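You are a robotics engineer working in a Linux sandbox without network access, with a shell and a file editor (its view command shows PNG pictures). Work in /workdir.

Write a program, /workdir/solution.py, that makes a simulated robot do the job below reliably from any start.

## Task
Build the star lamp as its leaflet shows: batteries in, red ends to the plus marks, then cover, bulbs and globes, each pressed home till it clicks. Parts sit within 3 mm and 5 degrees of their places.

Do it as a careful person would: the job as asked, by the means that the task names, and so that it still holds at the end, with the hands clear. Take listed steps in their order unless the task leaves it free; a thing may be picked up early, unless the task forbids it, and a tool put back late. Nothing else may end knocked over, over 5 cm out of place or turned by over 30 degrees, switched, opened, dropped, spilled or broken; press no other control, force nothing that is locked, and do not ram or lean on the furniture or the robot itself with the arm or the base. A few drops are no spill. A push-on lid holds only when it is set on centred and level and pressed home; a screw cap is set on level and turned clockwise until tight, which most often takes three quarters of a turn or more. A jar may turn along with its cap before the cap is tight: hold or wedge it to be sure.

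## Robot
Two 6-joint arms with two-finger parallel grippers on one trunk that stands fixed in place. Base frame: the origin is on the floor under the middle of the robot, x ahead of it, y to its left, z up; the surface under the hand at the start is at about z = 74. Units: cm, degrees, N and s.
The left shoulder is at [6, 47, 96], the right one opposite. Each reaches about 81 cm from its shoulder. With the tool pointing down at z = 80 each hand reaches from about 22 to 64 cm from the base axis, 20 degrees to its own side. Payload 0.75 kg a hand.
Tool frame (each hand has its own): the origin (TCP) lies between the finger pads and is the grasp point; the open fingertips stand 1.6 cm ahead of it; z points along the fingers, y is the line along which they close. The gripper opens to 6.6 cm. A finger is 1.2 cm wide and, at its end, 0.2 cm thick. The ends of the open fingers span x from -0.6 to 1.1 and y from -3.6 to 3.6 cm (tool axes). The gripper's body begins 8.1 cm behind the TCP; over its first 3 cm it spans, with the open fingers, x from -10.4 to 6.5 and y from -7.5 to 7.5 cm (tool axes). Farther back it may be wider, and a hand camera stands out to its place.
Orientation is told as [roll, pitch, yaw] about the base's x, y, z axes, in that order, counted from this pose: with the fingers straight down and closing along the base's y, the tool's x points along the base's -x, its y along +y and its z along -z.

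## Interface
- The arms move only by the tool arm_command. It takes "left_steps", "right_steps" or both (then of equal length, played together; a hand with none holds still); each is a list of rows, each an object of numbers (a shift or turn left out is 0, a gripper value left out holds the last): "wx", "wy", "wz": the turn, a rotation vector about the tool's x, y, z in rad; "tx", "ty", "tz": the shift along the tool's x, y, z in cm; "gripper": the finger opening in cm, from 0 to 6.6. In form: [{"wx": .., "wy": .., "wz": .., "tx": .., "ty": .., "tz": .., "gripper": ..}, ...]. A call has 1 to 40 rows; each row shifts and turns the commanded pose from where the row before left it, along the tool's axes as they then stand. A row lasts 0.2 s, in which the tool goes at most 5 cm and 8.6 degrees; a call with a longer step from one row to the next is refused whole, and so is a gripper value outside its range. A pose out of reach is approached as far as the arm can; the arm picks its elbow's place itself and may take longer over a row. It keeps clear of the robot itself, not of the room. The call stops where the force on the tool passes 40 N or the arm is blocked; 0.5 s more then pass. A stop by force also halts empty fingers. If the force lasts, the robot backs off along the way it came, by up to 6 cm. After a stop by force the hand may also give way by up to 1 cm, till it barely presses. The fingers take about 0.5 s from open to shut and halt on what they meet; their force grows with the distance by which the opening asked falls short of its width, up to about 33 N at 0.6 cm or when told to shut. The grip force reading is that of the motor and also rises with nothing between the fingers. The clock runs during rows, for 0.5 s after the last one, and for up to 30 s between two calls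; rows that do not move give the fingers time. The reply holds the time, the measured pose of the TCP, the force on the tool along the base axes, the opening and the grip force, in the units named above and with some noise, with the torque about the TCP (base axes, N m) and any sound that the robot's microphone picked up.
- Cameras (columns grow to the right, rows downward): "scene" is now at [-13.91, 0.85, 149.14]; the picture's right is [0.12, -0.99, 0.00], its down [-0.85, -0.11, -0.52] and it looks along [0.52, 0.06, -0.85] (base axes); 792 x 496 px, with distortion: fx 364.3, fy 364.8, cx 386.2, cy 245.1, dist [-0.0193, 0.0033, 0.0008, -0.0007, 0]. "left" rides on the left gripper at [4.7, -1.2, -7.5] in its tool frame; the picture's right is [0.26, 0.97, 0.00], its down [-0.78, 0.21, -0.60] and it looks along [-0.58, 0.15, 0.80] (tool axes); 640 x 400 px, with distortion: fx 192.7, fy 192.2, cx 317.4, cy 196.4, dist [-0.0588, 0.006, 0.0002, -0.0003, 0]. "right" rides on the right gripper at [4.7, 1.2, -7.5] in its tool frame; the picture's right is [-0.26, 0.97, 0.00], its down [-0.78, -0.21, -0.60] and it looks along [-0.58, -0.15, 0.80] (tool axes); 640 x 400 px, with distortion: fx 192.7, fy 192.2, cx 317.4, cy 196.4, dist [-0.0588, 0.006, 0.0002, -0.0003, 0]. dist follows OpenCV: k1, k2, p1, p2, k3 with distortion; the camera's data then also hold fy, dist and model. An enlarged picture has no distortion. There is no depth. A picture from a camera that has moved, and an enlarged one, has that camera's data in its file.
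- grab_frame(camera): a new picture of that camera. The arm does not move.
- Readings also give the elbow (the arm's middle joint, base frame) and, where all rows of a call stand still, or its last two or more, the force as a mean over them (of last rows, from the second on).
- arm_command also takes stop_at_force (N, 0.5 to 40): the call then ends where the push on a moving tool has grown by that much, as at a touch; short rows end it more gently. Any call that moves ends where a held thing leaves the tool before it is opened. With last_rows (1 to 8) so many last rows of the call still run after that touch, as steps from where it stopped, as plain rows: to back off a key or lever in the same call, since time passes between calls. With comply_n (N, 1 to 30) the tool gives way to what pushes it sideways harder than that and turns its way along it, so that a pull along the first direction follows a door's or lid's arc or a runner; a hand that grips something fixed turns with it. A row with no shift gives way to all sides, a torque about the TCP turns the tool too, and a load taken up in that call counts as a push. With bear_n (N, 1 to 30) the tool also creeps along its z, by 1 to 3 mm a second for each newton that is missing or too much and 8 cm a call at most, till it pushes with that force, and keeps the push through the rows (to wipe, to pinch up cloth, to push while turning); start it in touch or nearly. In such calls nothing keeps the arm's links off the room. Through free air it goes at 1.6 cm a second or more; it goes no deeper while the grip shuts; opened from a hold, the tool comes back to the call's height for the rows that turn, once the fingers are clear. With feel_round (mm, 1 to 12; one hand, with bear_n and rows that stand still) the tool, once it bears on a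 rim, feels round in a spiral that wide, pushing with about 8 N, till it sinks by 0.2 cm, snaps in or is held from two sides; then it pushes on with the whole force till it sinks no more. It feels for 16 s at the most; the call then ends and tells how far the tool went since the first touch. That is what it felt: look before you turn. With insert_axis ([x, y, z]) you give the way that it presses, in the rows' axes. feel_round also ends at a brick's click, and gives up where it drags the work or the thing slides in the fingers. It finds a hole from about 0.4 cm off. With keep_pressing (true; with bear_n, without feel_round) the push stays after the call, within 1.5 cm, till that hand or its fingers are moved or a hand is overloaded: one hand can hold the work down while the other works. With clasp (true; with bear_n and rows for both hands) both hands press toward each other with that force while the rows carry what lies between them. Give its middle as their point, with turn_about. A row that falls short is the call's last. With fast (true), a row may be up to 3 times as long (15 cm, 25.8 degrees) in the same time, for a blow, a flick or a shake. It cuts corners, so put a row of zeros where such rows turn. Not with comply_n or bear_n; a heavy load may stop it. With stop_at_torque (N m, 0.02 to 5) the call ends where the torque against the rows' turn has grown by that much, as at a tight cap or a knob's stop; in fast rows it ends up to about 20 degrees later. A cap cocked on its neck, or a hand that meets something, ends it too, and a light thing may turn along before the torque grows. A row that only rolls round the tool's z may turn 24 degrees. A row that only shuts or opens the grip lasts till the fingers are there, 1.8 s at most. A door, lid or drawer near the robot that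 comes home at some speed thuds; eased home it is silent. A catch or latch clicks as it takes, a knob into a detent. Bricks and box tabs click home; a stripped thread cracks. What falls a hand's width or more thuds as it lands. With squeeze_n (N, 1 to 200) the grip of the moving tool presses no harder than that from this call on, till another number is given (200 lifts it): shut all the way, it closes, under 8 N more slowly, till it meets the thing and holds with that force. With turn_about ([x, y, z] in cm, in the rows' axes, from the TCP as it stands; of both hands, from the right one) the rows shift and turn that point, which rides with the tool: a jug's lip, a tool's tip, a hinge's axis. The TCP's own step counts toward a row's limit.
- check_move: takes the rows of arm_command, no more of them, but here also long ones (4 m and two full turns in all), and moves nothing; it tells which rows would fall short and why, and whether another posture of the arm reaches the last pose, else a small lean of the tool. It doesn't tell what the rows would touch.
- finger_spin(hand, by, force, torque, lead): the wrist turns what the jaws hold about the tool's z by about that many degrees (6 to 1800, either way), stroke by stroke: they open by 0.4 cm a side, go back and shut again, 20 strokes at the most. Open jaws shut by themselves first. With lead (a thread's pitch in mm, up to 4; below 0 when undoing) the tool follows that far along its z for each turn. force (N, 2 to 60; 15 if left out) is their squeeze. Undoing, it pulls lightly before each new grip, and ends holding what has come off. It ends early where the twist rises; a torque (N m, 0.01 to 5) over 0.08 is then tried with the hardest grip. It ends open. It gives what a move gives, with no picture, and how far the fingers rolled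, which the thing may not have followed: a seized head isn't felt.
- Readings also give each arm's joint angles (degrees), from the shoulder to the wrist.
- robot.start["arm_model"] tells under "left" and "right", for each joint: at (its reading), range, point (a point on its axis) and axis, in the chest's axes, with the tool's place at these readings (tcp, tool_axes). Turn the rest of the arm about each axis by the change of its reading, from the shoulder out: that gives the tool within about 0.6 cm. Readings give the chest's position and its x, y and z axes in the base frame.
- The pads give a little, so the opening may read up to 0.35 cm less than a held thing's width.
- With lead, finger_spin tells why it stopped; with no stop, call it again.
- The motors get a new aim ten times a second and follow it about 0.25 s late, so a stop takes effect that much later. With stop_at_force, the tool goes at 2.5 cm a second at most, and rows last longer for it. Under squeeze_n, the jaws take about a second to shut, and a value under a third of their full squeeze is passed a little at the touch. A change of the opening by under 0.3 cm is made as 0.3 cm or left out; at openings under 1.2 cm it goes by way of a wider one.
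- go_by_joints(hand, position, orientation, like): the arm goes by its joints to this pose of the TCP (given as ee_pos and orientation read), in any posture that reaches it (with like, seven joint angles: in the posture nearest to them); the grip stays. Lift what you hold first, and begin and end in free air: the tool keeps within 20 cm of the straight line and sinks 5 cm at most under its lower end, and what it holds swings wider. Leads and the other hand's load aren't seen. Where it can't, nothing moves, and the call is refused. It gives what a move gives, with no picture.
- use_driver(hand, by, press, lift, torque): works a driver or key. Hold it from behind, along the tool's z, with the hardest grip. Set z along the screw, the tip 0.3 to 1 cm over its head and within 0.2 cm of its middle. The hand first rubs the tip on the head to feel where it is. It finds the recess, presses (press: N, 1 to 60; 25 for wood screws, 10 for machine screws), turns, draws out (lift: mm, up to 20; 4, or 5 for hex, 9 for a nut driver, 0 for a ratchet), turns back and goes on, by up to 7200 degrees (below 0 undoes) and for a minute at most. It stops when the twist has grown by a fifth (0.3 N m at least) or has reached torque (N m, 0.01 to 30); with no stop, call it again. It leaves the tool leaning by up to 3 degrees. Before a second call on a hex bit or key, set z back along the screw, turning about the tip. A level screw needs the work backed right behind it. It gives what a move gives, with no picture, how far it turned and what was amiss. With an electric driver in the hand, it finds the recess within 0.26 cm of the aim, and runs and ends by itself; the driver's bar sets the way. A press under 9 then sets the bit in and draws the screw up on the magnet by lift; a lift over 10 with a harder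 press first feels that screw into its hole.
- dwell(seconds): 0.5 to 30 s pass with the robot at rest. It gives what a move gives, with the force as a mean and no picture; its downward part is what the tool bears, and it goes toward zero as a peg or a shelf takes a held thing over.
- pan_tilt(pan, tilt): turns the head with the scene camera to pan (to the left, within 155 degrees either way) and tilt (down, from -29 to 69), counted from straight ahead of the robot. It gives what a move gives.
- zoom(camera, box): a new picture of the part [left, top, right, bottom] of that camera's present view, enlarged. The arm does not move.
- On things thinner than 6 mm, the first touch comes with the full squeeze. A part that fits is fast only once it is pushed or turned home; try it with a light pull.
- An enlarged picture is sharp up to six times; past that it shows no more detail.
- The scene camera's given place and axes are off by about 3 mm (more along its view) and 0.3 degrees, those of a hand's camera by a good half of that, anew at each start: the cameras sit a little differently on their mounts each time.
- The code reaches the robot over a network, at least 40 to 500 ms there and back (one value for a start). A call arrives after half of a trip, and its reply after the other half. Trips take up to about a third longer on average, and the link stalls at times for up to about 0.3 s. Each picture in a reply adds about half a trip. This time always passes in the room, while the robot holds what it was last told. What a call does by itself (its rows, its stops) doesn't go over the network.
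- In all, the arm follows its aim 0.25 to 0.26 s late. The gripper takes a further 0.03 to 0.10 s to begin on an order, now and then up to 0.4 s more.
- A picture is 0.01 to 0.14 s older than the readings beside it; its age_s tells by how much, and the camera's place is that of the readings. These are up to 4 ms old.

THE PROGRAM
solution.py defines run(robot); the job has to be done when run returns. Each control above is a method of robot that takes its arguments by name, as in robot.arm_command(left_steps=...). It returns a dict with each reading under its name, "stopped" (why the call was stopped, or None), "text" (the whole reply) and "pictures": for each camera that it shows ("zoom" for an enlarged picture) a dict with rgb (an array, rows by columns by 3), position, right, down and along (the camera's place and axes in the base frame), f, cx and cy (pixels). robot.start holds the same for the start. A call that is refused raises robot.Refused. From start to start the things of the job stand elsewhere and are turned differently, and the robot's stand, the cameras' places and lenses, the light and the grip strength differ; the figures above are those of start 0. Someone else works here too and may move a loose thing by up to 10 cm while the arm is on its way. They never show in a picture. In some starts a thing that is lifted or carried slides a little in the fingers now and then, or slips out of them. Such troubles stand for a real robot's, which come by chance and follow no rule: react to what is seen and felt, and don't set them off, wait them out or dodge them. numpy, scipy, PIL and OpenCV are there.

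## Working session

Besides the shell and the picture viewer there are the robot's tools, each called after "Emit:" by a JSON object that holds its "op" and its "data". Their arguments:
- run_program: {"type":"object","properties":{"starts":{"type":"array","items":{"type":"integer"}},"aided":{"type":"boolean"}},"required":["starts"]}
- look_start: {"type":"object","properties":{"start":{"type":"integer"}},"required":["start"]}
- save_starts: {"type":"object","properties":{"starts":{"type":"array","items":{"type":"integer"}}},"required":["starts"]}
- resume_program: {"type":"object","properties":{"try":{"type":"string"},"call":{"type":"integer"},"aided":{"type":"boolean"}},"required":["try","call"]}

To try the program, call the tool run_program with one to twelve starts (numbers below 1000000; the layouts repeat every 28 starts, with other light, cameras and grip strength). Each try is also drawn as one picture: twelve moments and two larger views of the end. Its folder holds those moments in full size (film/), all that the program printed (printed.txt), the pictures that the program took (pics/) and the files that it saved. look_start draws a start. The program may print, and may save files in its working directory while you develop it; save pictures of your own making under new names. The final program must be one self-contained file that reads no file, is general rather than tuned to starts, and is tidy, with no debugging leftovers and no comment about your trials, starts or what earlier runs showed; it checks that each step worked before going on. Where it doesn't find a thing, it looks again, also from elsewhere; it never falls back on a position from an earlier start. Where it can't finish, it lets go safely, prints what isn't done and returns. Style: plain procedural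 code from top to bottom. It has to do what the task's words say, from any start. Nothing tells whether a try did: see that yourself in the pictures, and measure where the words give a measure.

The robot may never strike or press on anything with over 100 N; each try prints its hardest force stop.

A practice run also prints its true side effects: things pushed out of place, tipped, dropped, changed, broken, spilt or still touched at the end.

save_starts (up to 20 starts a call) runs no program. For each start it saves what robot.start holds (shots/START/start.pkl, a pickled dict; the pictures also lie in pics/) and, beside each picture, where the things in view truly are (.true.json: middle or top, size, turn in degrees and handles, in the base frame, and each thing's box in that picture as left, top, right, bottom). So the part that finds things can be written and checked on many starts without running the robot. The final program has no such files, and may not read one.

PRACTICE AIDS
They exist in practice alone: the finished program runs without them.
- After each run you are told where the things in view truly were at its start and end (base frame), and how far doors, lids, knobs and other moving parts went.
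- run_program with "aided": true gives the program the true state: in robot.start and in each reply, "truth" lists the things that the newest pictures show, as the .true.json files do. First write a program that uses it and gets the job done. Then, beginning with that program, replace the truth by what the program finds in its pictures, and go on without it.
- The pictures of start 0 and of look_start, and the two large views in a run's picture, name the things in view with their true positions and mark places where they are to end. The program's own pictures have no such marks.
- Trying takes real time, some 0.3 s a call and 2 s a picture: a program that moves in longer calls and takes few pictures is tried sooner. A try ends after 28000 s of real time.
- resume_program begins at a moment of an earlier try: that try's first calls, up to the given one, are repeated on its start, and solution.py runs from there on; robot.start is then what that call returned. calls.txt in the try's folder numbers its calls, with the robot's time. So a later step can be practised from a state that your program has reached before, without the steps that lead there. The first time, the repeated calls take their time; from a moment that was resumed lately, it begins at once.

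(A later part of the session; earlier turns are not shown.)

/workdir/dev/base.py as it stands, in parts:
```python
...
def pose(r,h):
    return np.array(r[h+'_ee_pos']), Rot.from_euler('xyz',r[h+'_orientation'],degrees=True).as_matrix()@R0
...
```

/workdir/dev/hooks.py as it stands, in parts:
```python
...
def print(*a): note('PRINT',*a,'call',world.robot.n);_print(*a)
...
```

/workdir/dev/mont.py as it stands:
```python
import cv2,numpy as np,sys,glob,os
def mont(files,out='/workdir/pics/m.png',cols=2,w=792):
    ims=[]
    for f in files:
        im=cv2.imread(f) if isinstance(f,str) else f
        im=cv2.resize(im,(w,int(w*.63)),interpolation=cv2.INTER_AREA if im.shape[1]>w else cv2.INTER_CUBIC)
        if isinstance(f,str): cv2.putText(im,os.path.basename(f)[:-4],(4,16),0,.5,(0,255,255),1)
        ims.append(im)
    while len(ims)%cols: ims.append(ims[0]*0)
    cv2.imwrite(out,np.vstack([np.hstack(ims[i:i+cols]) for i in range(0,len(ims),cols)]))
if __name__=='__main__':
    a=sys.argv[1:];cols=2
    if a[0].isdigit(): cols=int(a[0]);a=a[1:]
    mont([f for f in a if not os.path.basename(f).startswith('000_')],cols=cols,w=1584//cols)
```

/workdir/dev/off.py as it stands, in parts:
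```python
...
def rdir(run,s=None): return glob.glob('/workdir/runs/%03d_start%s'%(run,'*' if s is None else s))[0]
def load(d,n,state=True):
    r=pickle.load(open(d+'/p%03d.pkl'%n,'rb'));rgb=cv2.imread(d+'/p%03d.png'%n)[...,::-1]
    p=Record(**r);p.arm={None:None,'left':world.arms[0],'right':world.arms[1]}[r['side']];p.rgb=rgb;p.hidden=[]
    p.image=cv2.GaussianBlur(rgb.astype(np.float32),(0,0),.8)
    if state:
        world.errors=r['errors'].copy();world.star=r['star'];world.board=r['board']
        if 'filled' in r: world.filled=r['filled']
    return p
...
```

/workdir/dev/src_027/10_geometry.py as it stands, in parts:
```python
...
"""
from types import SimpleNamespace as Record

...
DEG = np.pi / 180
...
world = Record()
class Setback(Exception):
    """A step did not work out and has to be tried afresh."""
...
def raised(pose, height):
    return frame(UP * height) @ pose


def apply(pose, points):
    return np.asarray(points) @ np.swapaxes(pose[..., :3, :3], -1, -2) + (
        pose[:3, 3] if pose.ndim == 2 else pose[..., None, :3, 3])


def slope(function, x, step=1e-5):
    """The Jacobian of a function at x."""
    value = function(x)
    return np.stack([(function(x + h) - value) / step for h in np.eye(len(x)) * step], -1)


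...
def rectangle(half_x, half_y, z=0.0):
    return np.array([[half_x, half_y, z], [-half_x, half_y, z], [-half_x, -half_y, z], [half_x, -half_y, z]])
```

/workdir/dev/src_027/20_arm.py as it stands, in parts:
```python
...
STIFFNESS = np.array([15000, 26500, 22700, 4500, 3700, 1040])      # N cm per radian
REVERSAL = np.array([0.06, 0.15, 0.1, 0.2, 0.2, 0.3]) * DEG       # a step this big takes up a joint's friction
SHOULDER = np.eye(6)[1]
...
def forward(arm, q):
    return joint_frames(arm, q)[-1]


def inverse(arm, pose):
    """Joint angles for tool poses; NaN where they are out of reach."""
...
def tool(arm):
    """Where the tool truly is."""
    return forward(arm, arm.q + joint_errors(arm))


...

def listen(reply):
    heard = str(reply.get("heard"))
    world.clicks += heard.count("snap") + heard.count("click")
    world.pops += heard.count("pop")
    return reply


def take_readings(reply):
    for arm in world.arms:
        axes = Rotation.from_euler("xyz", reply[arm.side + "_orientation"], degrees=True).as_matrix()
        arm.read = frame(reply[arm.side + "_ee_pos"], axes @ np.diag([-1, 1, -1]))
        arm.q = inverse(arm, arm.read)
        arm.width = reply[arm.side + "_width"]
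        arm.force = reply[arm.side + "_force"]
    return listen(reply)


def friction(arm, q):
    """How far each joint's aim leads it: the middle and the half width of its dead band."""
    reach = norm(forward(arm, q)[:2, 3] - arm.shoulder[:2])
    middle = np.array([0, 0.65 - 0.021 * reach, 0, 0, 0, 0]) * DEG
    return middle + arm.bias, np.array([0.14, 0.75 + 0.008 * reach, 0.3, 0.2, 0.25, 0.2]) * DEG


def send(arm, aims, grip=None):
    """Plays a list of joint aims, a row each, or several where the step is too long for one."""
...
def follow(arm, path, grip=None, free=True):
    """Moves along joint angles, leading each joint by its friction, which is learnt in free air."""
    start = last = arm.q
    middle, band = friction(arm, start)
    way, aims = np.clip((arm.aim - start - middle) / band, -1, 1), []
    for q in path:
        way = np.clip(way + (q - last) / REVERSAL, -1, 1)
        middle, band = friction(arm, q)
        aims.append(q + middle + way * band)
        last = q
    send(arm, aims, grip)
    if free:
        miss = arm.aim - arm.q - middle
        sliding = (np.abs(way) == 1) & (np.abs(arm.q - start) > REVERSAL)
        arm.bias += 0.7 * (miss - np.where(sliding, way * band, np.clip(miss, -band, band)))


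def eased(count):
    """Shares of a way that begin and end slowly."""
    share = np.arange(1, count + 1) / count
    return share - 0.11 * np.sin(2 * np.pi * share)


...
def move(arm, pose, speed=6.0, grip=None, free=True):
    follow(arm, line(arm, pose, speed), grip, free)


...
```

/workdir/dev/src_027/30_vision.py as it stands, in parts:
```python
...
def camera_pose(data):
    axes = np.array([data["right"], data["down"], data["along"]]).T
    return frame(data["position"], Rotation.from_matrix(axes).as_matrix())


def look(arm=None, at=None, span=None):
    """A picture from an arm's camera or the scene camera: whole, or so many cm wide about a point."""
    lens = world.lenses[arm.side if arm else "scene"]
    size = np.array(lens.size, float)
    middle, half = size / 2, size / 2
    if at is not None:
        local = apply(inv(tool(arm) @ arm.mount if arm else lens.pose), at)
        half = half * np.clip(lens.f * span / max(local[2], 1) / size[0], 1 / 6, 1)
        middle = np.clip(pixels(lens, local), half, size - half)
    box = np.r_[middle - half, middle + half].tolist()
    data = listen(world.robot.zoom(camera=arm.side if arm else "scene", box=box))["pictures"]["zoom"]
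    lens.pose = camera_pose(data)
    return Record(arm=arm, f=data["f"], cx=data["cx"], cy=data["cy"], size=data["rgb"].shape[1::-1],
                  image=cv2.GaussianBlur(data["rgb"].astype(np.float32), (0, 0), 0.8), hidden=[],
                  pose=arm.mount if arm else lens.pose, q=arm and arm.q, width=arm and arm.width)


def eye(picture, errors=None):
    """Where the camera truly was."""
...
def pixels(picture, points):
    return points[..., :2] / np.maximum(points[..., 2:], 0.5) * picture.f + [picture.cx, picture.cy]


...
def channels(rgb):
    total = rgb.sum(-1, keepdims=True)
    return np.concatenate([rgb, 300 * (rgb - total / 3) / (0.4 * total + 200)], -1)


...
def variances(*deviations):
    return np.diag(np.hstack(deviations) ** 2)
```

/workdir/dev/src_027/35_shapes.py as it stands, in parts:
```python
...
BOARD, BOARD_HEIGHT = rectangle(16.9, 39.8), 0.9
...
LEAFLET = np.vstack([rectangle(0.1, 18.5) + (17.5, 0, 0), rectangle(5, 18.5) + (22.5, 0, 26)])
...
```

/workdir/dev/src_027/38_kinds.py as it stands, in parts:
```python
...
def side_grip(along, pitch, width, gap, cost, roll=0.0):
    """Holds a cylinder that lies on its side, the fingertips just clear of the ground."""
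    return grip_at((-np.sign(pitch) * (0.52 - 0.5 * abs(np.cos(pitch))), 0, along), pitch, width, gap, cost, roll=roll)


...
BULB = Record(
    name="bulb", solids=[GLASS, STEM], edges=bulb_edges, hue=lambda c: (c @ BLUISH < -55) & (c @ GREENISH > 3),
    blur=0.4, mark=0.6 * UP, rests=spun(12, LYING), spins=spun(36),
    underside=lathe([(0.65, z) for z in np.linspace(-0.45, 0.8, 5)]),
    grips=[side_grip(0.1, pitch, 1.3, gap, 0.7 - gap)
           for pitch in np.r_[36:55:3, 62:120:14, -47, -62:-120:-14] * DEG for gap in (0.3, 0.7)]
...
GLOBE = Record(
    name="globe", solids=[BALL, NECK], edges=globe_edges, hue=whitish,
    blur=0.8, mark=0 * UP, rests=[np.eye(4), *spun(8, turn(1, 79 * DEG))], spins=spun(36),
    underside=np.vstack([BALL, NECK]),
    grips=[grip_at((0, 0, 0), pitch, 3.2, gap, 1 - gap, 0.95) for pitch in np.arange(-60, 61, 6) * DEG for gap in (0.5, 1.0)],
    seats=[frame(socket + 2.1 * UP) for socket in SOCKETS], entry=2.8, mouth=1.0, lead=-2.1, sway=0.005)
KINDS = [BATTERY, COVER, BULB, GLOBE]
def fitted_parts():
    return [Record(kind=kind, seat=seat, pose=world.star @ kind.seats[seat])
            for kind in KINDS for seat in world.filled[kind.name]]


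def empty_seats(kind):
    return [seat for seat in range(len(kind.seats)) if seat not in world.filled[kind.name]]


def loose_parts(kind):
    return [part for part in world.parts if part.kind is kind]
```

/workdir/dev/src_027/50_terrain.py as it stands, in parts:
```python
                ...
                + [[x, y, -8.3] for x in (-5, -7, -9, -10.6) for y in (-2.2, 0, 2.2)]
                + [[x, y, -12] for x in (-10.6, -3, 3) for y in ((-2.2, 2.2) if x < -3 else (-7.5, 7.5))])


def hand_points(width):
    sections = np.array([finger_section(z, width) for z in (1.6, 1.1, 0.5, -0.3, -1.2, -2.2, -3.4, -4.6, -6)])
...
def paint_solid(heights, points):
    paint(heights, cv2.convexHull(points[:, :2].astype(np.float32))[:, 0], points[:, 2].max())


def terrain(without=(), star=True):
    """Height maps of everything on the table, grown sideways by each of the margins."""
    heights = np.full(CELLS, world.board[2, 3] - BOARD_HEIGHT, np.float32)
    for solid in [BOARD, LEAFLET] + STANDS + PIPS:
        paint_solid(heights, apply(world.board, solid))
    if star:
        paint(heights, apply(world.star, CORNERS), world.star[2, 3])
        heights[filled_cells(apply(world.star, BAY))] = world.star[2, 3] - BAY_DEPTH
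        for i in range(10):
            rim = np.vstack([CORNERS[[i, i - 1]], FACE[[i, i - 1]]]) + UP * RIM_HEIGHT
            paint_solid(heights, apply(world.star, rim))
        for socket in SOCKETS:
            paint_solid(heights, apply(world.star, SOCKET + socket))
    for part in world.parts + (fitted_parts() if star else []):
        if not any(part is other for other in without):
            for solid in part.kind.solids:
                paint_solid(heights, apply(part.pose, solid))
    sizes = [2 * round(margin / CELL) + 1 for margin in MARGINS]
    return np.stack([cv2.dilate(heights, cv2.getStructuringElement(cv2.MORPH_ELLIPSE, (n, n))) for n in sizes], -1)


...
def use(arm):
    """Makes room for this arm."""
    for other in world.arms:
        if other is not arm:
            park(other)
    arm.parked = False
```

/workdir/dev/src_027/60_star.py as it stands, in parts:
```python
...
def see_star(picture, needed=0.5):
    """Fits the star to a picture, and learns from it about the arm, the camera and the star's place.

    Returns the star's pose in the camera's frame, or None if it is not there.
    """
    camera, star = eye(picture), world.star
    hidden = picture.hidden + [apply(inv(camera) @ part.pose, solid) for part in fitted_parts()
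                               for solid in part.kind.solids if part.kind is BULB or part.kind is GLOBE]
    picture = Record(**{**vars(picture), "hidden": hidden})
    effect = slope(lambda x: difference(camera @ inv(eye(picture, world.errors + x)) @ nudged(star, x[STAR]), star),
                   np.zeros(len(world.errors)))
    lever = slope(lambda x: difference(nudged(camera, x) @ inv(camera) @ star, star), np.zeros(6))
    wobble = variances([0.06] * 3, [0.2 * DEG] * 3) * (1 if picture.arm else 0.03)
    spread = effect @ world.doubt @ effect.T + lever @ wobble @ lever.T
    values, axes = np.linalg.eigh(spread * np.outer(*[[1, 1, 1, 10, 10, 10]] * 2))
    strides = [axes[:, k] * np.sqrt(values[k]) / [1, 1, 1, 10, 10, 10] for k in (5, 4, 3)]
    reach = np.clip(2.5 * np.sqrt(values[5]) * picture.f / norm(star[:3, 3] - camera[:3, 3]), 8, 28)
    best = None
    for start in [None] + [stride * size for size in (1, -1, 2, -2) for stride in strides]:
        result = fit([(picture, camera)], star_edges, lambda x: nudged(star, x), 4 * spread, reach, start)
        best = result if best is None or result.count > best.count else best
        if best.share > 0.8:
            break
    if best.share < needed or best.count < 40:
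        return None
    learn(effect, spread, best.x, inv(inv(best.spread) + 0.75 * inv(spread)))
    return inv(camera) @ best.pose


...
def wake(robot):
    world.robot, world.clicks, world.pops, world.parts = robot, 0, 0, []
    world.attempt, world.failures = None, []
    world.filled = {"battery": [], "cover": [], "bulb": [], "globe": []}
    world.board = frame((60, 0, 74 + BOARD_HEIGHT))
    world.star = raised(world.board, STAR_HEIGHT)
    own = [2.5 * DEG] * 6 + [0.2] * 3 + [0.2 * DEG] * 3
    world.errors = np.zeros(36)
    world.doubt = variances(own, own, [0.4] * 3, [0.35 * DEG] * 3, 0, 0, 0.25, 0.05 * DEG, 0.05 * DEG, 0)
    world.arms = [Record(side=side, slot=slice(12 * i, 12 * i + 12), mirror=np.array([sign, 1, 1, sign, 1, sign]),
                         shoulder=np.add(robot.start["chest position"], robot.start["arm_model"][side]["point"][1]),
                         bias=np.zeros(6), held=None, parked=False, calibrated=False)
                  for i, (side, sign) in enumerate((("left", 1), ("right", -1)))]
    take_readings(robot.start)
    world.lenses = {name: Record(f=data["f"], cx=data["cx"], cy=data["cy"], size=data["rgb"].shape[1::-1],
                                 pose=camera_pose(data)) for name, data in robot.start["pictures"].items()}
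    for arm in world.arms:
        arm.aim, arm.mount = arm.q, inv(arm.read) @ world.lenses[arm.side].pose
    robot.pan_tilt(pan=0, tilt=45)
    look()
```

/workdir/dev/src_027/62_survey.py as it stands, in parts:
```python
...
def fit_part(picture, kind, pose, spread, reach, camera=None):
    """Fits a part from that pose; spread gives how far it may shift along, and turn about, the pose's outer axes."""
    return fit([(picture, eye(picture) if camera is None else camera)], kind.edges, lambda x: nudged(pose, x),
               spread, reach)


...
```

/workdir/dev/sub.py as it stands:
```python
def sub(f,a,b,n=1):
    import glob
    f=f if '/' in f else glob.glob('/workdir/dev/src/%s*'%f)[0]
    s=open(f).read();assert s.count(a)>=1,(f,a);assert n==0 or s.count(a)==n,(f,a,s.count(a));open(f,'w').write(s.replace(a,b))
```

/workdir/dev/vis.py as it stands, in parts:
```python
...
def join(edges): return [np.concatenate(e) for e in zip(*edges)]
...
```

```bash
cd /workdir; ls dev/src_025; diff dev/src_025/20_arm.py dev/src/20_arm.py; cat dev/src_025/8[0-9]*.py | sed -n '1,200p'
```

```text
10_geometry.py
20_arm.py
30_vision.py
35_shapes.py
38_kinds.py
50_terrain.py
60_star.py
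62_survey.py
70_plan.py
80_act.py
85_fit.py
6c6
< STIFFNESS = np.array([4300, 26500, 22700, 1050, 3700, 1040])      # N cm per radian
---
> STIFFNESS = np.array([15000, 26500, 22700, 4500, 3700, 1040])      # N cm per radian
7a8
> SHOULDER = np.eye(6)[1]
53c54,56
<     world.clicks += any(sound in str(reply.get("heard")) for sound in ("snap", "click"))
---
>     heard = str(reply.get("heard"))
>     world.clicks += heard.count("snap") + heard.count("click")
>     world.pops += heard.count("pop")
140,145d142
< def sink(arm, depth):
<     """Lowers the aim straight down, which keeps the joints' friction as it is."""
<     aim = forward(arm, arm.aim)
<     send(arm, inverse(arm, np.array([raised(aim, -depth * share) for share in eased(int(abs(depth) / 0.25) + 2)])))
< 
< 
150,155c147,163
< def line_up(arm, pose, point, within, drop=0.12, tries=4):
<     """Comes down to a pose in small steps, until that point of the tool is that near, seen from above."""
<     move(arm, raised(pose, drop * tries / 2), 3)
<     for attempt in range(tries):
<         miss = apply(pose, point) - apply(tool(arm), point)
<         if norm(miss[:2]) < within:
---
> def levers(arm, point):
>     """How a point of the tool moves as each joint turns."""
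>     return slope(lambda q: apply(forward(arm, q), point), arm.q)
> 
> 
> def dip(arm, point, depth):
>     """Lowers a point of the tool by the shoulder alone, since each joint that moves adds its own error."""
>     step = SHOULDER * depth / -levers(arm, point)[2, 1]
>     follow(arm, [arm.q + step * share for share in eased(int(abs(depth) / 0.3) + 2)], free=False)
> 
> 
> def line_up(arm, pose, point, within, way=-UP, tries=4):
>     """Comes down to a pose in small steps, until a point of the tool is that near to its way there."""
>     move(arm, frame(-0.25 * way) @ pose, 3)
>     for _ in range(tries):
>         miss = apply(tool(arm), point) - apply(pose, point)
>         if norm(miss + way * miss[2]) < within:
157c165
<         move(arm, raised(pose, max(-miss[2] - drop, -drop)))
---
>         move(arm, frame(-max(miss[2] - 0.1, -0.1) * way) @ pose)
160,163c168,172
< def lean_on(arm, point, base, force):
<     """Presses straight down at a point of the tool, from the aim at which it just touched."""
<     lever = slope(lambda q: apply(forward(arm, q), point), arm.q)
<     aim = base - force * lever[2] / STIFFNESS
---
> def lean_on(arm, point, force):
>     """Presses straight down at a point of the tool; with no force, the arm rests where it is."""
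>     give = -force * levers(arm, point)[2] / STIFFNESS
>     middle, band = friction(arm, arm.q)
>     aim = arm.q + middle + give + band * np.clip(give / REVERSAL, -1, 1)
165d173
< 

# ---------------------------------------------------------------- taking and placing

TIP = np.array([0.365, 0, 1.6])


def reach_over(arm, pose, grip=None):
    goal = joints_for(arm, pose)
    if np.isnan(goal).any():
        raise Setback("the place is out of reach")
    travel(arm, goal, grip, 0.7 if arm.held else 1.0)


def grasp(arm, pose, grip):
    """Comes down on a thing from the hover above it and shuts the fingers on it."""
    move(arm, raised(pose, 2.3), 5, grip.opening)
    line_up(arm, raised(pose, 1.5), TIP, 0.3 * (grip.opening - grip.width) / 2)
    move(arm, pose, 2.5, free=False)
    height = tool(arm)[2, 3] - pose[2, 3]
    if height > 0.1:
        sink(arm, min(height, 0.4))
    set_fingers(arm, 0)
    if not grip.width - 0.5 < arm.width < grip.width + 0.25:
        raise Setback("the fingers did not get hold")


def see_held(arm):
    """Measures how the part sits in the fingers."""
    part = arm.held
    size = np.ptp(np.vstack(part.kind.solids), axis=0).max()
    picture = hide_fingers(look(arm, apply(tool(arm), part.in_hand[:3, 3]), 3 + 1.6 * size))
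    result = fit_part(picture, part.kind, part.in_hand, variances(0.25, 0.08, 0.25, 0.04, 0.1, 0.04), 0.04 * picture.f,
                      eye_in_hand(picture))
    if result.share < 0.55:
        raise Setback(f"the {part.kind.name} is not in the fingers as it should be")
    part.in_hand = result.pose


def take(plan):
    arm, part, kind = plan.arm, plan.part, plan.part.kind
    use(arm)
    reach_over(arm, raised(part.pose @ plan.hold, HOVER), OPEN)
    picture = hide_fingers(look(arm, part.pose[:3, 3], 8 + 4 * kind.blur))
    tries = [fit_part(picture, kind, frame(shift) @ part.pose, variances(0.7, 0.7, 0.2, 0.04, 0.04, 0.15), 0.05 * picture.f)
             for shift in [(0, 0, 0), *SPOKES[::2] * 0.6]]
    seen = max(tries, key=lambda result: result.count)
    if seen.share < 0.6:
        raise Setback(f"the {kind.name} is not where it was")
    grasp(arm, seen.pose @ plan.hold, plan.grip)
    world.parts = [other for other in world.parts if other is not part]
    arm.held, part.width, part.in_hand = part, plan.grip.width, inv(tool(arm)) @ seen.pose
    part.in_hand[1, 3] = inv(plan.hold)[1, 3]
    move(arm, raised(tool(arm), HOVER), 5)
    see_held(arm)


def star_near(arm, at):
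    """The star's pose as this arm has to aim at it, from a picture about that point."""
    picture = hide_fingers(look(arm, at, 26))
    if arm.held:
        picture.hidden += [apply(inv(eye_in_hand(picture)) @ arm.held.in_hand, solid) for solid in arm.held.kind.solids]
    seen = see_star(picture)
    if seen is None:
        raise Setback("the star is not where it was")
    return eye(picture) @ seen


def bring(arm):
    """Carries the held part over the best seat. Returns the seat and the part's pose there, in the star's frame."""
    part, kind, maps = arm.held, arm.held.kind, terrain()
    grips = [Record(pose=inv(part.in_hand), width=part.width, fits=True)]
    seats = [seat for seat in range(len(kind.seats)) if seat not in world.filled[kind.name]]
    costs = np.array([seating_costs(maps, kind, seat, grips, [arm])[0, 0]
                      - 0.5 * min(seating_costs(maps, kind, seat, kind.grips, world.arms).min(), 5) for seat in seats])
    if not np.isfinite(costs.min()):
        raise Setback(f"the {kind.name} cannot be set in as it is held")
    row, spin = np.unravel_index(np.argmin(costs), costs.shape)
    home = kind.seats[seats[row]] @ kind.spins[spin]
    reach_over(arm, raised(world.star @ home @ inv(part.in_hand), kind.entry + 1.5))
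    return seats[row], home


def let_go(arm, width):
    set_fingers(arm, width + 0.6)
    arm.held = None
    move(arm, raised(tool(arm), HOVER), 5)


def slide_star(goal):
    """Slides the star over the board by a bare socket or by the cover's knob."""
    if world.filled["cover"] and world.filled["bulb"]:
        handles, grips = COVER.seats, COVER.grips
    else:
        handles, grips = [frame(socket) for socket in SOCKETS], knob_grips(0.15)
    maps, costs = terrain(), []
    for handle in handles:
        poses = tool_poses(COVER, handle, grips)
        costs.append(hand_costs(maps, world.star @ poses, [grip.opening for grip in grips], world.arms)
                     + [strain(arm, goal @ poses) for arm in world.arms] + [[grip.cost] for grip in grips])
    if not np.isfinite(np.min(costs)):
        raise Setback("no hand reaches the star")
    handle, side, grip, spin = np.unravel_index(np.argmin(costs), np.shape(costs))
    arm, hold = world.arms[side], handles[handle] @ COVER.spins[spin] @ grips[grip].pose
    use(arm)
    reach_over(arm, raised(world.star @ hold, HOVER), OPEN)
    grasp(arm, star_near(arm, world.star[:3, 3]) @ hold, grips[grip])
    move(arm, goal @ inv(world.star) @ tool(arm), 4, free=False)
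    world.star = goal
    doubt_star(0.5, 3 * DEG)
    let_go(arm, grips[grip].width + 0.4)



def shove(arm, point, depth_left):
    """Presses down harder and harder until it clicks, then eases off."""
    base, clicks = arm.aim, world.clicks
    for force in (6, 12, 18, 24):
        lean_on(arm, point, base, force)
        if world.clicks > clicks or (force > 6 and depth_left() > 0.6):
            break
    lean_on(arm, point, base, 2)
    return world.clicks > clicks


def insert(arm, home, offset):
    """One try at lowering the held part into its place and pressing it home."""
    part, kind = arm.held, arm.held.kind
    see_held(arm)
    place = frame(offset) @ star_near(arm, (world.star @ home)[:3, 3]) @ home
    goal = place @ inv(part.in_hand)
    lead = apply(inv(goal), place[:3, 3] + kind.lead * UP)
    if kind.entry > kind.mouth:
        line_up(arm, raised(goal, kind.entry + 0.3), lead, 0.15)
    line_up(arm, raised(goal, kind.mouth + 0.3), lead, 0.07, tries=6)

    def depth_left():
        return apply(tool(arm), lead)[2] - apply(goal, lead)[2]

    for _ in range(int(kind.mouth / 0.5) + 1):
        move(arm, raised(tool(arm), -0.6), 1.5, free=False)
        if depth_left() < 0.4:
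            break
    return shove(arm, lead, depth_left)
```

```bash
cd /workdir; cat dev/t_plan.py; cat dev/off.py; cat dev/sub.py; ls runs | tail -40; nproc
```

```text
exec(open('/workdir/dev/off.py').read())
L=pickle.load(open('dev/layouts.pkl','rb'));K={k.name:k for k in KINDS};world.errors=np.zeros(36)
def desc(m):
    P=m.part.pose@m.hold;return '%s%s%.1f'%(m.arm.side[0].upper(),'*' if m.stopover is not None else '',m.cost)+(' %s'%m.part.pose[:2,3].round() if m.cost>6 else '')
for s in [int(a) for a in sys.argv[1:]] or sorted(L):
    world.board,world.star,ps=L[s];world.parts=[Record(kind=K[n],pose=p) for n,p in ps];world.filled={k:[] for k in K}
    t0=time.time();print(s,world.star[:2,3].round(),end=' ')
    for kind in KINDS:
        print('|',kind.name[:2],end=' ');n=0
        while empty_seats(kind) and n<14:
            n+=1;g=star_goal()
            if g is not None: print('SLIDE',(g-world.star)[:2,3].round(1),end=' ');world.star=g;continue
            m=choose(kind);print(desc(m),end=', ')
            if not np.isfinite(m.cost): break
            if m.stopover is not None: m.part.pose=m.stopover;continue
            maps=terrain();seats=empty_seats(kind)
            c=[seating_costs(maps,kind,i,[m.grip],[m.arm]).min()-.5*min(5,hardship(maps,kind,i)) for i in seats]
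            world.filled[kind.name].append(seats[np.argmin(c)]);world.parts=[p for p in world.parts if p is not m.part]
    print('%.0fs'%(time.time()-t0))
import glob,pickle,sys,time,os
sys.path.insert(0,'/workdir/dev')
for f in sorted(glob.glob('/workdir/dev/src/*.py')): exec(compile(open(f).read(),f,'exec'))
np.set_printoptions(precision=2,suppress=True,linewidth=170)
from mont import mont
world.filled={"battery": [], "cover": [], "bulb": [], "globe": []};world.parts=[];world.failures=[];world.pops=0
if 'fitted_parts' not in globals(): fitted_parts=lambda:[]
world.arms=[Record(side=s,slot=slice(12*i,12*i+12),mirror=np.array([g,1,1,g,1,g]),shoulder=np.array([6,47*g,96.]),bias=np.zeros(6),held=None,parked=True) for i,(s,g) in enumerate((('left',1),('right',-1)))]
def rdir(run,s=None): return glob.glob('/workdir/runs/%03d_start%s'%(run,'*' if s is None else s))[0]
def load(d,n,state=True):
    r=pickle.load(open(d+'/p%03d.pkl'%n,'rb'));rgb=cv2.imread(d+'/p%03d.png'%n)[...,::-1]
    p=Record(**r);p.arm={None:None,'left':world.arms[0],'right':world.arms[1]}[r['side']];p.rgb=rgb;p.hidden=[]
    p.image=cv2.GaussianBlur(rgb.astype(np.float32),(0,0),.8)
    if state:
        world.errors=r['errors'].copy();world.star=r['star'];world.board=r['board']
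        if 'filled' in r: world.filled=r['filled']
    return p
def dots(p,T,e,im=None,col=(0,255,0),check=True):
    im=np.ascontiguousarray(p.rgb[...,::-1]).copy() if im is None else im
    uv=pixels(p,apply(T,e[0]));ok=in_view(p,uv)
    for s in p.hidden: ok&=~covered(p,uv,s,2+p.f/150)
    if not ok.any(): return im
    d,f=find_edges(p,uv[ok],e[1][ok],e[2][ok],3)
    for u,g in zip(uv[ok],f&(np.abs(d)<1.5)): cv2.circle(im,tuple(np.round(u*8).astype(int).tolist()),10,col if g or not check else (0,0,255),-1,cv2.LINE_AA,3)
    return im
class Up(pickle.Unpickler):
    def persistent_load(s,i): return None if i=='robot' else [k for k in KINDS if k.name==i][0]
def cp(d,n): return Up(open(d+'/cp%d.pkl'%n,'rb')).load()[0]
def cps(d): return sorted(int(f.split('cp')[-1][:-4]) for f in glob.glob(d+'/cp*.pkl'))
def sub(f,a,b,n=1):
    import glob
    f=f if '/' in f else glob.glob('/workdir/dev/src/%s*'%f)[0]
    s=open(f).read();assert s.count(a)>=1,(f,a);assert n==0 or s.count(a)==n,(f,a,s.count(a));open(f,'w').write(s.replace(a,b))
021_start10
021_start12
021_start15
021_start19
021_start6
021_start9
022_start0
022_start1
022_start11
022_start13
022_start14
022_start15
022_start16
022_start3
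022_start4
022_start5
022_start7
022_start8
023_start4
023_start7
024_start4
025_start0
025_start4
025_start7
025_start8
026_start4
027_start16
027_start17
027_start19
027_start2
027_start3
027_start5
028_start17
029_start17
030_start17
030_start19
030_start2
030_start5
031_start17
031_start5
2
```

View /workdir/start0/pics/000_scene.png

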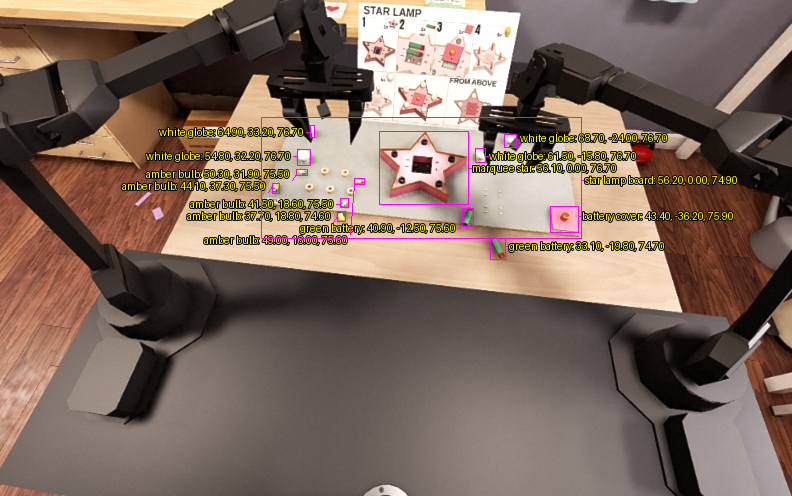

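```bash
cd /workdir; grep -h "pop" runs/02[5-7]*/log.txt | cut -c1-200 | head; grep -h "heard" runs/02[5-7]*/log.txt | sed -E 's/^ *[0-9]+ //' | cut -c1-90 | sort | uniq -c | sort -rn | head; ls runs/027_start17/pics | tail -4; cat runs/027_start17/pics/$(ls runs/027_start17/pics | grep -v true | grep json | tail -30 | head -1); for s in 16 17 19 2 3 5; do tail -1 runs/027_start$s/calls.txt | cut -c1-100; ls runs/027_start$s/p*.png | wc -l; done
```

```text
  181 !! None {'heard': 'pop'} ['heard: pop']
  236 !! None {'heard': 'pop'} ['heard: pop']
  510 !! None {'heard': 'pop'} ['heard: pop', 'stops so far: 1, the hardest at 40 N']
  794 !! None {'heard': 'pop'} ['heard: pop', 'stops so far: 1, the hardest at 40 N']
  349 !! None {'heard': 'pop'} ['heard: pop']
  542 !! None {'heard': 'pop'} ['heard: pop']
  555 !! None {'heard': 'pop'} ['heard: pop']
  425 !! None {'heard': 'pop'} ['heard: pop', 'stops so far: 1, the hardest at 40 N']
     24 !! None {'heard': 'snap'} ['heard: snap']
     22 !! None {'heard': 'snap'} ['heard: snap', 'stops so far: 1, the hardest at 40 N']
      5 !! None {'heard': 'pop'} ['heard: pop']
      3 !! None {'heard': 'pop'} ['heard: pop', 'stops so far: 1, the hardest at 40 N']
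      1 !! None {'heard': 'thud'} ['heard: thud', 'stops so far: 1, the hardest at 40 N']
219_zoom.json
219_zoom.png
228_zoom.json
228_zoom.png
{"position": [-12.57, 0.01, 150.91], "right": [0.0012, -1.0, 0.0], "down": [-0.707, -0.0009, -0.7072], "along": [0.7072, 0.0009, -0.707], "f": 1745.6, "cx": 309.4, "cy": 166.9, "age_s": 0.129}618 1015.2 s arm_command
209
207 412.8 s arm_command
69
663 1150.8 s arm_command
313
250 293.0 s arm_command
108
591 827.8 s arm_command
196
770 1069.4 s zoom
224
```

```bash
cd /workdir; for s in 16 17 19 2 3 5; do grep -n -B7 -A3 "pop" runs/027_start$s/log.txt | grep -v 'star p' | sed -E 's/ +/ /g' | cut -c1-140 | head -24; echo; done
```

```text
208- 504 lined [0.26 0.14 1.82 0.18 0.04 0.17] [-10.2, -2.2, 3.2] 1.2
209- 506 dip [ 0.05 -0.03 0.57 0.14 1.22 -0.01] [-5.6, -0.3, 4.9] 1.2
210- 508 lean 5 [-0.02 -0.08 0.12 -0.29 1.27 0.13] [0.6, 1.4, 5.1] 1.2
211- 509 !! None {'heard': 'snap'} ['heard: snap', 'stops so far: 1, the hardest at 40 N']
212- 509 lean 11 [-0.02 -0.08 -0.03 -0.93 0.58 0.25] [4.5, 3.5, 14.0] 1.2
213: 510 !! None {'heard': 'pop'} ['heard: pop', 'stops so far: 1, the hardest at 40 N']
214- 510 lean 0 [ 0.07 -0.04 0.1 -0.76 0.23 0.34] [2.0, 0.9, -1.2] 1.2
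215- 512 down [ 0.28 0.01 1.86 -0.76 -0.19 0.16] [8.7, 4.0, -6.6] 1.2
216- 512 INSERT bulb False [0. 0. 0.] call 309 right tilt 50
--
335- 788 lined [ 0.11 -0.05 1.38 0.11 -0.09 0.13] [-10.0, 9.2, 4.4] 3.02
336- 789 dip [0.07 0.01 0.79 0.35 0.11 0.06] [-7.4, 6.4, 3.0] 3.02
337- 790 lean 5 [-0.19 0.27 0.12 1.26 0.73 -0.38] [7.5, -7.3, 5.1] 3.01
338- 792 lean 11 [-0.35 0.38 -0.09 1.73 1.13 -0.53] [19.1, -17.2, 10.4] 2.88
339- 793 lean 16 [-0.54 0.65 -0.13 2.45 2.11 -0.62] [3.1, -3.9, 17.5] 2.88
340: 794 !! None {'heard': 'pop'} ['heard: pop', 'stops so far: 1, the hardest at 40 N']
341- 794 lean 20 [-0.94 1.2 -0.7 3.93 3.57 -1.06] [10.2, -8.3, 18.6] 2.87
342- 795 lean 24 [-1.27 1.58 -0.86 4.7 5.29 -0.86] [10.3, -9.8, 23.4] 2.85
343- 797 lean 0 [-1.32 1.66 -0.81 4.67 5.36 -0.92] [-3.9, 1.1, -0.1] 2.85

73- 341 lean 0 [-5.38 -4.64 -0.19 -3.87 2.6 -0.71] [12.1, 9.3, -6.4] 1.32
74- 341 INSERT battery True [0. 0. 0.] call 147 right tilt 13
75- 342 lean 0 [-6.17 -5.37 -0.17 -4.46 2.61 -0.72] [14.5, 10.5, -5.1] 1.32
76- 342 fit p58 battery 42 0.75 [ 0.08 0.02 -0.07 -0.18 -1.47 0.53] in hand [0.73 0.04 1.3 ] [-0.95 -0. -0.3 ]
79- 342 PRINT Setback: the star is not where it was. call 167
80: 349 !! None {'heard': 'pop'} ['heard: pop']
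82- 354 parts [('co', [40.2, -27.9]), ('bu', [40.4, 25.6]), ('bu', [37.4, 20.3]), ('bu', [49.0, 29.8]), ('bu', [45.7, 26.2]), ('bu', [28.1, 
83- 380 LAID battery [30.15 -0.71 74.46]



289- 534 dip [-0.05 0.09 0.53 1.09 0.08 -0.06] [-2.6, 4.9, 5.5] 1.17
290- 535 lean 5 [-0.05 0.08 0.51 1.02 0.11 -0.13] [3.2, -7.1, 8.2] 1.17
291- 537 lean 11 [-0.05 0.07 0.48 0.98 0.22 -0.2 ] [5.6, -10.1, 12.3] 1.17
292- 538 lean 16 [-0.13 0.05 0.39 0.69 0.52 -0.06] [6.8, -16.2, 15.5] 1.2
293- 539 lean 20 [-0.17 0.05 0.35 0.44 0.7 0.05] [8.6, -20.7, 19.4] 1.2
294- 540 !! None {'heard': 'snap'} ['heard: snap']
295- 540 lean 24 [-0.51 0.32 -0.38 1.14 1.64 0.17] [7.1, -17.3, 21.6] 1.2
296: 542 !! None {'heard': 'pop'} ['heard: pop']
297- 542 lean 0 [-0.52 0.32 -0.34 1.3 1.89 0.06] [-0.8, 5.2, -1.1] 1.2
298- 543 down [-0.52 0.41 1.52 1.46 2.08 0.11] [4.4, -9.8, -6.3] 1.2
299- 543 INSERT bulb False [0. 0. 0.] call 380 left tilt 44
--
310- 552 INSERT bulb True [0. 0. 0.] call 392 left tilt 45
311- 553 lean 0 [-0.23 0.29 -0.24 0.44 0.55 -0.26] [3.5, -8.9, -2.7] 1.2
312- 553 fit p118 bulb 31 0.86 [ 0.06 0. -0.06 -0.09 0.01 -0.09] in hand [0.09 0.03 1.46] [ 0.73 -0. -0.69]
313- 553 fit p118 bulb 32 0.86 [-0.18 -0.01 0.12 -0.04 0.73 -0.02] in hand [0.14 0.02 1.37] [ 0.72 0. -0.7 ]
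316- 553 RESID bulb [ 0.02 -0.03 -0.08 0.14 -0.07 1.67]
317: 555 !! None {'heard': 'pop'} ['heard: pop']
318- 556 !! None {'heard': 'snap'} ['heard: snap']
319- 558 PLAN bulb [29.97 16. 74.71] left call 408 cost 0.0 pitch 51 tilt 39 open 2.7
320- 563 fit p121 bulb 84 0.98 [ 0.04 -0.04 0.03 0.08 -0.16 0.12]

200- 412 lean 11 [-0.19 -0.03 -0.29 -0.03 0.01 0.5 ] [3.9, 2.0, 13.1] 1.3
201- 414 lean 0 [-0.16 0. -0.25 0.06 -0.1 0.67] [6.0, 2.5, 3.9] 1.3
202- 414 INSERT battery True [0. 0. 0.] call 267 right tilt 15
203- 415 lean 0 [-0.16 0. -0.25 0.06 -0.1 0.67] [1.6, 0.2, 1.8] 1.3
204- 415 fit p81 battery 24 0.45 [ 0.06 0.04 -0.11 -0.28 -1.6 0.95] in hand [0.29 0.05 1.31] [-0.96 -0.01 -0.3 ]
205- 415 fit p81 battery 25 0.47 [-0.03 0.04 0.25 -0.32 -0.89 1.1 ] in hand [0.3 0.05 1.28] [-0.96 -0.01 -0.28]
206- 415 PRINT Setback: the battery is not in the fingers as it should be. call 284
207: 425 !! None {'heard': 'pop'} ['heard: pop', 'stops so far: 1, the hardest at 40 N']
209- 425 parts [('ba', [39.3, -30.0]), ('co', [49.1, -41.4]), ('bu', [41.6, 12.8]), ('bu', [39.9, 31.9]), ('bu', [45.6, 19.1]), ('bu', [47.8
210- 448 LAID battery [33.23 0.28 74.57]
```

```bash
cd /workdir; cat > /tmp/e.py <<'EOF'
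exec(open('/workdir/dev/sub.py').read())
import re
# ---- arm
sub('20','''def listen(reply):
    heard = str(reply.get("heard"))
    world.clicks += heard.count("snap") + heard.count("click")
    world.pops += heard.count("pop")
    return reply


''','')
sub('20','''        arm.force = reply[arm.side + "_force"]
    return listen(reply)''','''    return listen(reply)''')
sub('20','''    send(arm, aims, grip)
    if free:
        miss = arm.aim - arm.q - middle
        sliding = (np.abs(way) == 1) & (np.abs(arm.q - start) > REVERSAL)
        arm.bias += 0.7 * (miss - np.where(sliding, way * band, np.clip(miss, -band, band)))
''','''    send(arm, aims + 2 * aims[-1:], grip)
    if free:
        miss = arm.aim - arm.q - middle
        sliding = (np.abs(way) == 1) & (np.abs(arm.q - start) > REVERSAL)
        miss -= np.where(sliding, way * band, np.clip(miss, -band, band))
        if np.abs(miss).max() > 5 * DEG:
            arm.aim, arm.bias = arm.q, np.zeros(6)
            raise Setback(f"the {arm.side} arm fell short of its aim")
        arm.bias = np.clip(arm.bias + 0.7 * miss, -4 * DEG, 4 * DEG)
''')
s=open('dev/src/20_arm.py').read()
s=s[:s.index('def levers(')]+'''def offset(arm, pose, point):
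    """How far a point of the tool is from where it would be at that pose."""
    return apply(tool(arm), point) - apply(pose, point)


def line_up(arm, pose, point, within):
    """Comes down to a pose in short steps, and again, until a point of the tool is that near to plumb over it."""
    for height in (1.0, 0.6, 0.25, 0, 0.7, 0.3, 0, 0.7, 0.3, 0):
        move(arm, raised(pose, height), 3)
        if height < 0.4 and norm(offset(arm, pose, point)[:2]) < within:
            break


def descend(arm, pose, point, step=0.45):
    """Comes straight down to a pose, or until the tool rests lightly on something. Returns the height left."""
    left, stalls = offset(arm, pose, point)[2], 0
    while left > 0.1 and stalls < 2:
        move(arm, raised(pose, max(left - step, -0.1) - 0.3 * stalls), 2, free=False)
        last, left = left, offset(arm, pose, point)[2]
        stalls = stalls + 1 if left > last - 0.08 else 0
    return left


def lean_on(arm, posture, point, force):
    """Presses straight down at a point of the tool: the shoulder pushes, and the other joints keep that posture."""
    levers = slope(lambda q: apply(forward(arm, q), point)[2], posture)
    middle, band = friction(arm, posture)
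    aim = posture + middle - force * levers / STIFFNESS + SHOULDER * (arm.q - posture + band * (force > 0))
    send(arm, [arm.aim + (aim - arm.aim) * share for share in eased(3)])
'''
open('dev/src/20_arm.py','w').write(s)
# ---- vision
sub('30','''    lens.pose = camera_pose(data)
    return Record(arm=arm''','''    lens.pose = camera_pose(data)
    if arm:
        arm.q = inverse(arm, lens.pose @ inv(arm.mount))
    return Record(arm=arm''')
# ---- kinds
sub('38','side_grip(0.1, pitch, 1.3','side_grip(0.35, pitch, 1.3')
sub('38','''def loose_parts(kind):
    return [part for part in world.parts if part.kind is kind]
''','''def next_kind():
    return next((kind for kind in KINDS if empty_seats(kind)), None)


def loose_parts(kind):
    return [part for part in world.parts if part.kind is kind]


def resting_parts(kind):
    """The parts that lie in their seats but have not clicked home."""
    return [part for part in loose_parts(kind) if part.seat is not None]


def listen(reply):
    """Books a click to the empty seat nearest to the hand at work, and a pop to the nearest part that was home."""
    for sound in re.findall("snap|click|pop", str(reply.get("heard"))):
        arm, kind = world.worker, next_kind()

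        def distance(pose):
            return norm((pose - tool(arm))[:2, 3])

        if sound == "pop" and fitted_parts():
            part = min(fitted_parts(), key=lambda part: distance(part.pose) - 2 * (part.pose - world.star)[2, 3])
            world.filled[part.kind.name].remove(part.seat)
        elif sound != "pop" and kind:
            seat = min(empty_seats(kind), key=lambda seat: distance(world.star @ kind.seats[seat]))
            world.filled[kind.name].append(seat)
            world.parts = [part for part in world.parts if part.kind is not kind or part.seat != seat]
            arm.held, world.presses = None, 0
    return reply
''')
sub('10','from types import','import re\nfrom types import')
# ---- terrain
sub('50','''                + [[x, y, -12] for x in (-10.6, -3, 3) for y in ((-2.2, 2.2) if x < -3 else (-7.5, 7.5))])
''','''                + [[x, y, -12] for x in (-10.6, -3, 3) for y in ((-2.2, 2.2) if x < -3 else (-7.5, 7.5))]
                + [[x, y, z] for x in (-3.5, 3.5) for y in (-3.5, 3.5) for z in (-16, -22)])
CHEST = rectangle(19.8, 69, 83)
''')
sub('50','''    for solid in [BOARD, LEAFLET]''','''    paint_solid(heights, CHEST)
    for solid in [BOARD, LEAFLET]''')
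sub('50','''    arm.parked = False''','''    arm.parked, world.worker = False, arm''')
# ---- star
sub('60','''    hidden = picture.hidden + [apply(inv(camera) @ part.pose, solid) for part in fitted_parts()
                               for solid in part.kind.solids if part.kind is BULB or part.kind is GLOBE]''',
'''    hidden = picture.hidden + [apply(inv(camera) @ part.pose, solid) for part in fitted_parts()
                               for solid in part.kind.solids if part.kind is BULB or part.kind is GLOBE]''')
sub('60','''    world.robot, world.clicks, world.pops, world.parts = robot, 0, 0, []
    world.attempt, world.failures = None, []''','''    world.robot, world.parts, world.presses, world.slides = robot, [], 0, 0
    world.attempt, world.failures = None, []''')
sub('60','''    take_readings(robot.start)
''','''    world.worker = world.arms[0]
    take_readings(robot.start)
''')
sub('60','''    look()

''','''    look()
''')
EOF
python /tmp/e.py; grep -n "" dev/src/62_survey.py | head -4; tail -3 dev/src/60_star.py
cat > /tmp/t.py <<'EOF'
exec(open('/workdir/dev/off.py').read())
for run in (25,27):
  for d in sorted(glob.glob('runs/%03d_start*'%run)):
    for f in sorted(glob.glob(d+'/p*.pkl')):
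        r=pickle.load(open(f,'rb'))
        if r['side'] is None and 'filled' in r and sum(map(len,r['filled'].values()))>0 and 1000<r['f']<1100000:
            n=int(f[-7:-4]);p=load(d,n)
            uv=pixels(p,apply(inv(eye(p)),world.star[:3,3]))
            if abs(uv[0]-p.size[0]/2)<60 and abs(uv[1]-p.size[1]/2)<60: print(d[5:],n,int(p.f),[len(v) for v in r['filled'].values()],end=' | ')
EOF
python /tmp/t.py
```

```text
1:
2:# ---------------------------------------------------------------- finding the loose parts
3:
4:def find_board(pictures):
    robot.pan_tilt(pan=0, tilt=45)
    look()

027_start16 36 1736 [1, 0, 0, 0] | 027_start16 46 1736 [1, 0, 0, 0] | 027_start16 148 1713 [2, 1, 5, 3] | 027_start16 155 1711 [2, 1, 5, 3] | 027_start16 162 1711 [2, 1, 5, 3] | 027_start16 169 1713 [2, 1, 5, 3] | 027_start16 176 1713 [2, 1, 5, 3] | 027_start16 183 1713 [2, 1, 5, 3] | 027_start16 190 1713 [2, 1, 5, 3] | 027_start16 196 1713 [2, 1, 5, 3] | 027_start16 203 1713 [2, 1, 5, 3] | 027_start17 39 1745 [1, 0, 0, 0] | 027_start17 48 1749 [1, 0, 0, 0] | 027_start19 64 1737 [2, 0, 0, 0] | 027_start19 71 1737 [2, 0, 0, 0] | 027_start19 125 1732 [2, 1, 4, 0] | 027_start19 131 1732 [2, 1, 4, 0] | 027_start19 146 1732 [2, 1, 4, 0] | 027_start19 152 1733 [2, 1, 4, 0] | 027_start19 167 1733 [2, 1, 4, 0] | 027_start19 173 1733 [2, 1, 4, 0] | 027_start19 188 1733 [2, 1, 4, 0] | 027_start19 194 1733 [2, 1, 4, 0] | 027_start19 209 1733 [2, 1, 4, 0] | 027_start19 215 1733 [2, 1, 4, 0] | 027_start19 230 1733 [2, 1, 4, 0] | 027_start19 236 1733 [2, 1, 4, 0] | 027_start19 251 1735 [2, 1, 4, 0] | 027_start19 257 1735 [2, 1, 4, 0] | 027_start19 272 1735 [2, 1, 4, 0] | 027_start19 278 1735 [2, 1, 4, 0] | 027_start19 293 1735 [2, 1, 4, 0] | 027_start19 299 1735 [2, 1, 4, 0] | 027_start3 37 1646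 [1, 0, 0, 0] | 027_start3 81 1627 [2, 1, 0, 0] | 027_start3 105 1626 [2, 1, 0, 0] | 027_start3 133 1621 [2, 1, 2, 0] | 027_start3 140 1621 [2, 1, 2, 0] | 027_start3 146 1621 [2, 1, 2, 0] | 027_start3 153 1620 [2, 1, 2, 0] | 027_start3 160 1620 [2, 1, 2, 0] | 027_start3 167 1620 [2, 1, 2, 0] | 027_start3 176 1620 [2, 1, 2, 0] | 027_start3 183 1620 [2, 1, 2, 0] | 027_start3 190 1620 [2, 1, 2, 0] | 027_start5 120 1706 [1, 0, 0, 0] | 027_start5 142 1702 [1, 0, 0, 0] | 027_start5 181 1696 [2, 1, 1, 0] | 
```

```bash
cd /workdir; cat > /tmp/t.py <<'EOF'
exec(open('/workdir/dev/off.py').read())
ims=[]
for s,n in ((16,36),(16,148),(17,39),(19,64),(19,125),(3,37),(3,133),(5,120),(5,181)):
    d=rdir(27,s);p=load(d,n);load(d,n+1);print(s,n,world.filled)
    uv=pixels(p,apply(inv(eye(p)),world.star[:3,3])).astype(int);im=p.rgb[max(uv[1]-140,0):uv[1]+140,uv[0]-190:uv[0]+190,::-1];cv2.imwrite('/tmp/s%d_%d.png'%(s,n),im);ims.append('/tmp/s%d_%d.png'%(s,n))
    for kind in KINDS:
        hue=kind.hue(channels(p.image));out=[]
        for i,seat in enumerate(kind.seats):
            r=fit_part(p,kind,world.star@seat,variances(.2,.2,.1,.01,.01,.02),6)
            uv=pixels(p,apply(inv(eye(p))@world.star@seat,kind.mark));m=np.zeros(hue.shape,np.uint8);cv2.circle(m,tuple(uv.astype(int).tolist()),int(kind.blur*p.f/100),1,-1)
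            out.append('%s%.2f/%.2f'%('*' if i in world.filled[kind.name] else '',r.share,hue[m>0].mean()))
        print('   ',kind.name,*out)
os.system('python dev/mont.py 3 '+' '.join(ims))
EOF
python /tmp/t.py
```

```text
16 36 {'battery': [0], 'cover': [], 'bulb': [], 'globe': []}
    battery *0.62/0.81 0.29/0.00
    cover 0.00/0.25
    bulb 0.04/0.00 0.00/0.00 0.04/0.00 0.00/0.00 0.04/0.00
    globe 0.27/0.00 0.21/0.00 0.27/0.00 0.20/0.00 0.13/0.00
16 148 {'battery': [0, 1], 'cover': [0], 'bulb': [2, 1, 3, 4, 0], 'globe': [3, 2, 4]}
    battery *0.02/0.00 *0.27/0.00
    cover *0.95/0.60
    bulb *0.79/1.00 *0.96/0.99 *0.00/0.00 *0.00/0.00 *0.00/0.00
    globe 0.19/0.00 0.11/0.00 *0.88/1.00 *0.85/1.00 *0.95/1.00
17 39 {'battery': [0], 'cover': [], 'bulb': [], 'globe': []}
    battery *0.62/0.89 0.11/0.00
    cover 0.00/0.23
    bulb 0.04/0.00 0.04/0.00 0.00/0.00 0.04/0.00 0.04/0.00
    globe 0.22/0.00 0.16/0.00 0.28/0.04 0.24/0.02 0.13/0.00
19 64 {'battery': [0, 1], 'cover': [], 'bulb': [], 'globe': []}
    battery *0.64/0.91 *0.58/0.90
    cover 0.00/0.27
    bulb 0.12/0.00 0.04/0.00 0.00/0.00 0.00/0.00 0.04/0.00
    globe 0.22/0.00 0.16/0.00 0.27/0.00 0.27/0.01 0.16/0.00
19 125 {'battery': [0, 1], 'cover': [0], 'bulb': [2, 3, 1, 0], 'globe': []}
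    battery *0.04/0.00 *0.16/0.00
    cover *0.95/0.63
    bulb *0.88/0.96 *1.00/0.99 *0.96/0.99 *1.00/0.99 0.96/0.98
    globe 0.22/0.00 0.24/0.00 0.27/0.00 0.41/0.00 0.21/0.00
3 37 {'battery': [0], 'cover': [], 'bulb': [], 'globe': []}
    battery *0.80/0.94 0.02/0.00
    cover 0.00/0.17
    bulb 0.04/0.00 0.08/0.00 0.04/0.00 0.04/0.00 0.12/0.00
    globe 0.17/0.00 0.13/0.00 0.29/0.02 0.20/0.02 0.16/0.00
3 133 {'battery': [0, 1], 'cover': [0], 'bulb': [3, 1], 'globe': []}
    battery *0.00/0.00 *0.27/0.00
    cover *0.94/0.58
    bulb 0.04/0.00 *0.92/0.92 0.08/0.00 *1.00/0.84 0.12/0.00
    globe 0.11/0.00 0.05/0.00 0.20/0.02 0.20/0.00 0.13/0.00
5 120 {'battery': [1], 'cover': [], 'bulb': [], 'globe': []}
    battery 0.24/0.00 *0.56/0.71
    cover 0.17/0.21
    bulb 0.04/0.00 0.16/0.00 0.04/0.00 0.04/0.00 0.20/0.00
    globe 0.16/0.00 0.16/0.00 0.18/0.01 0.20/0.00 0.08/0.00
5 181 {'battery': [1, 0], 'cover': [0], 'bulb': [2], 'globe': []}
    battery *0.11/0.00 *0.27/0.00
    cover *0.96/0.61
    bulb 0.04/0.00 0.12/0.00 *1.00/0.98 0.04/0.00 0.16/0.00
    globe 0.17/0.00 0.19/0.00 0.26/0.00 0.22/0.00 0.05/0.00
```

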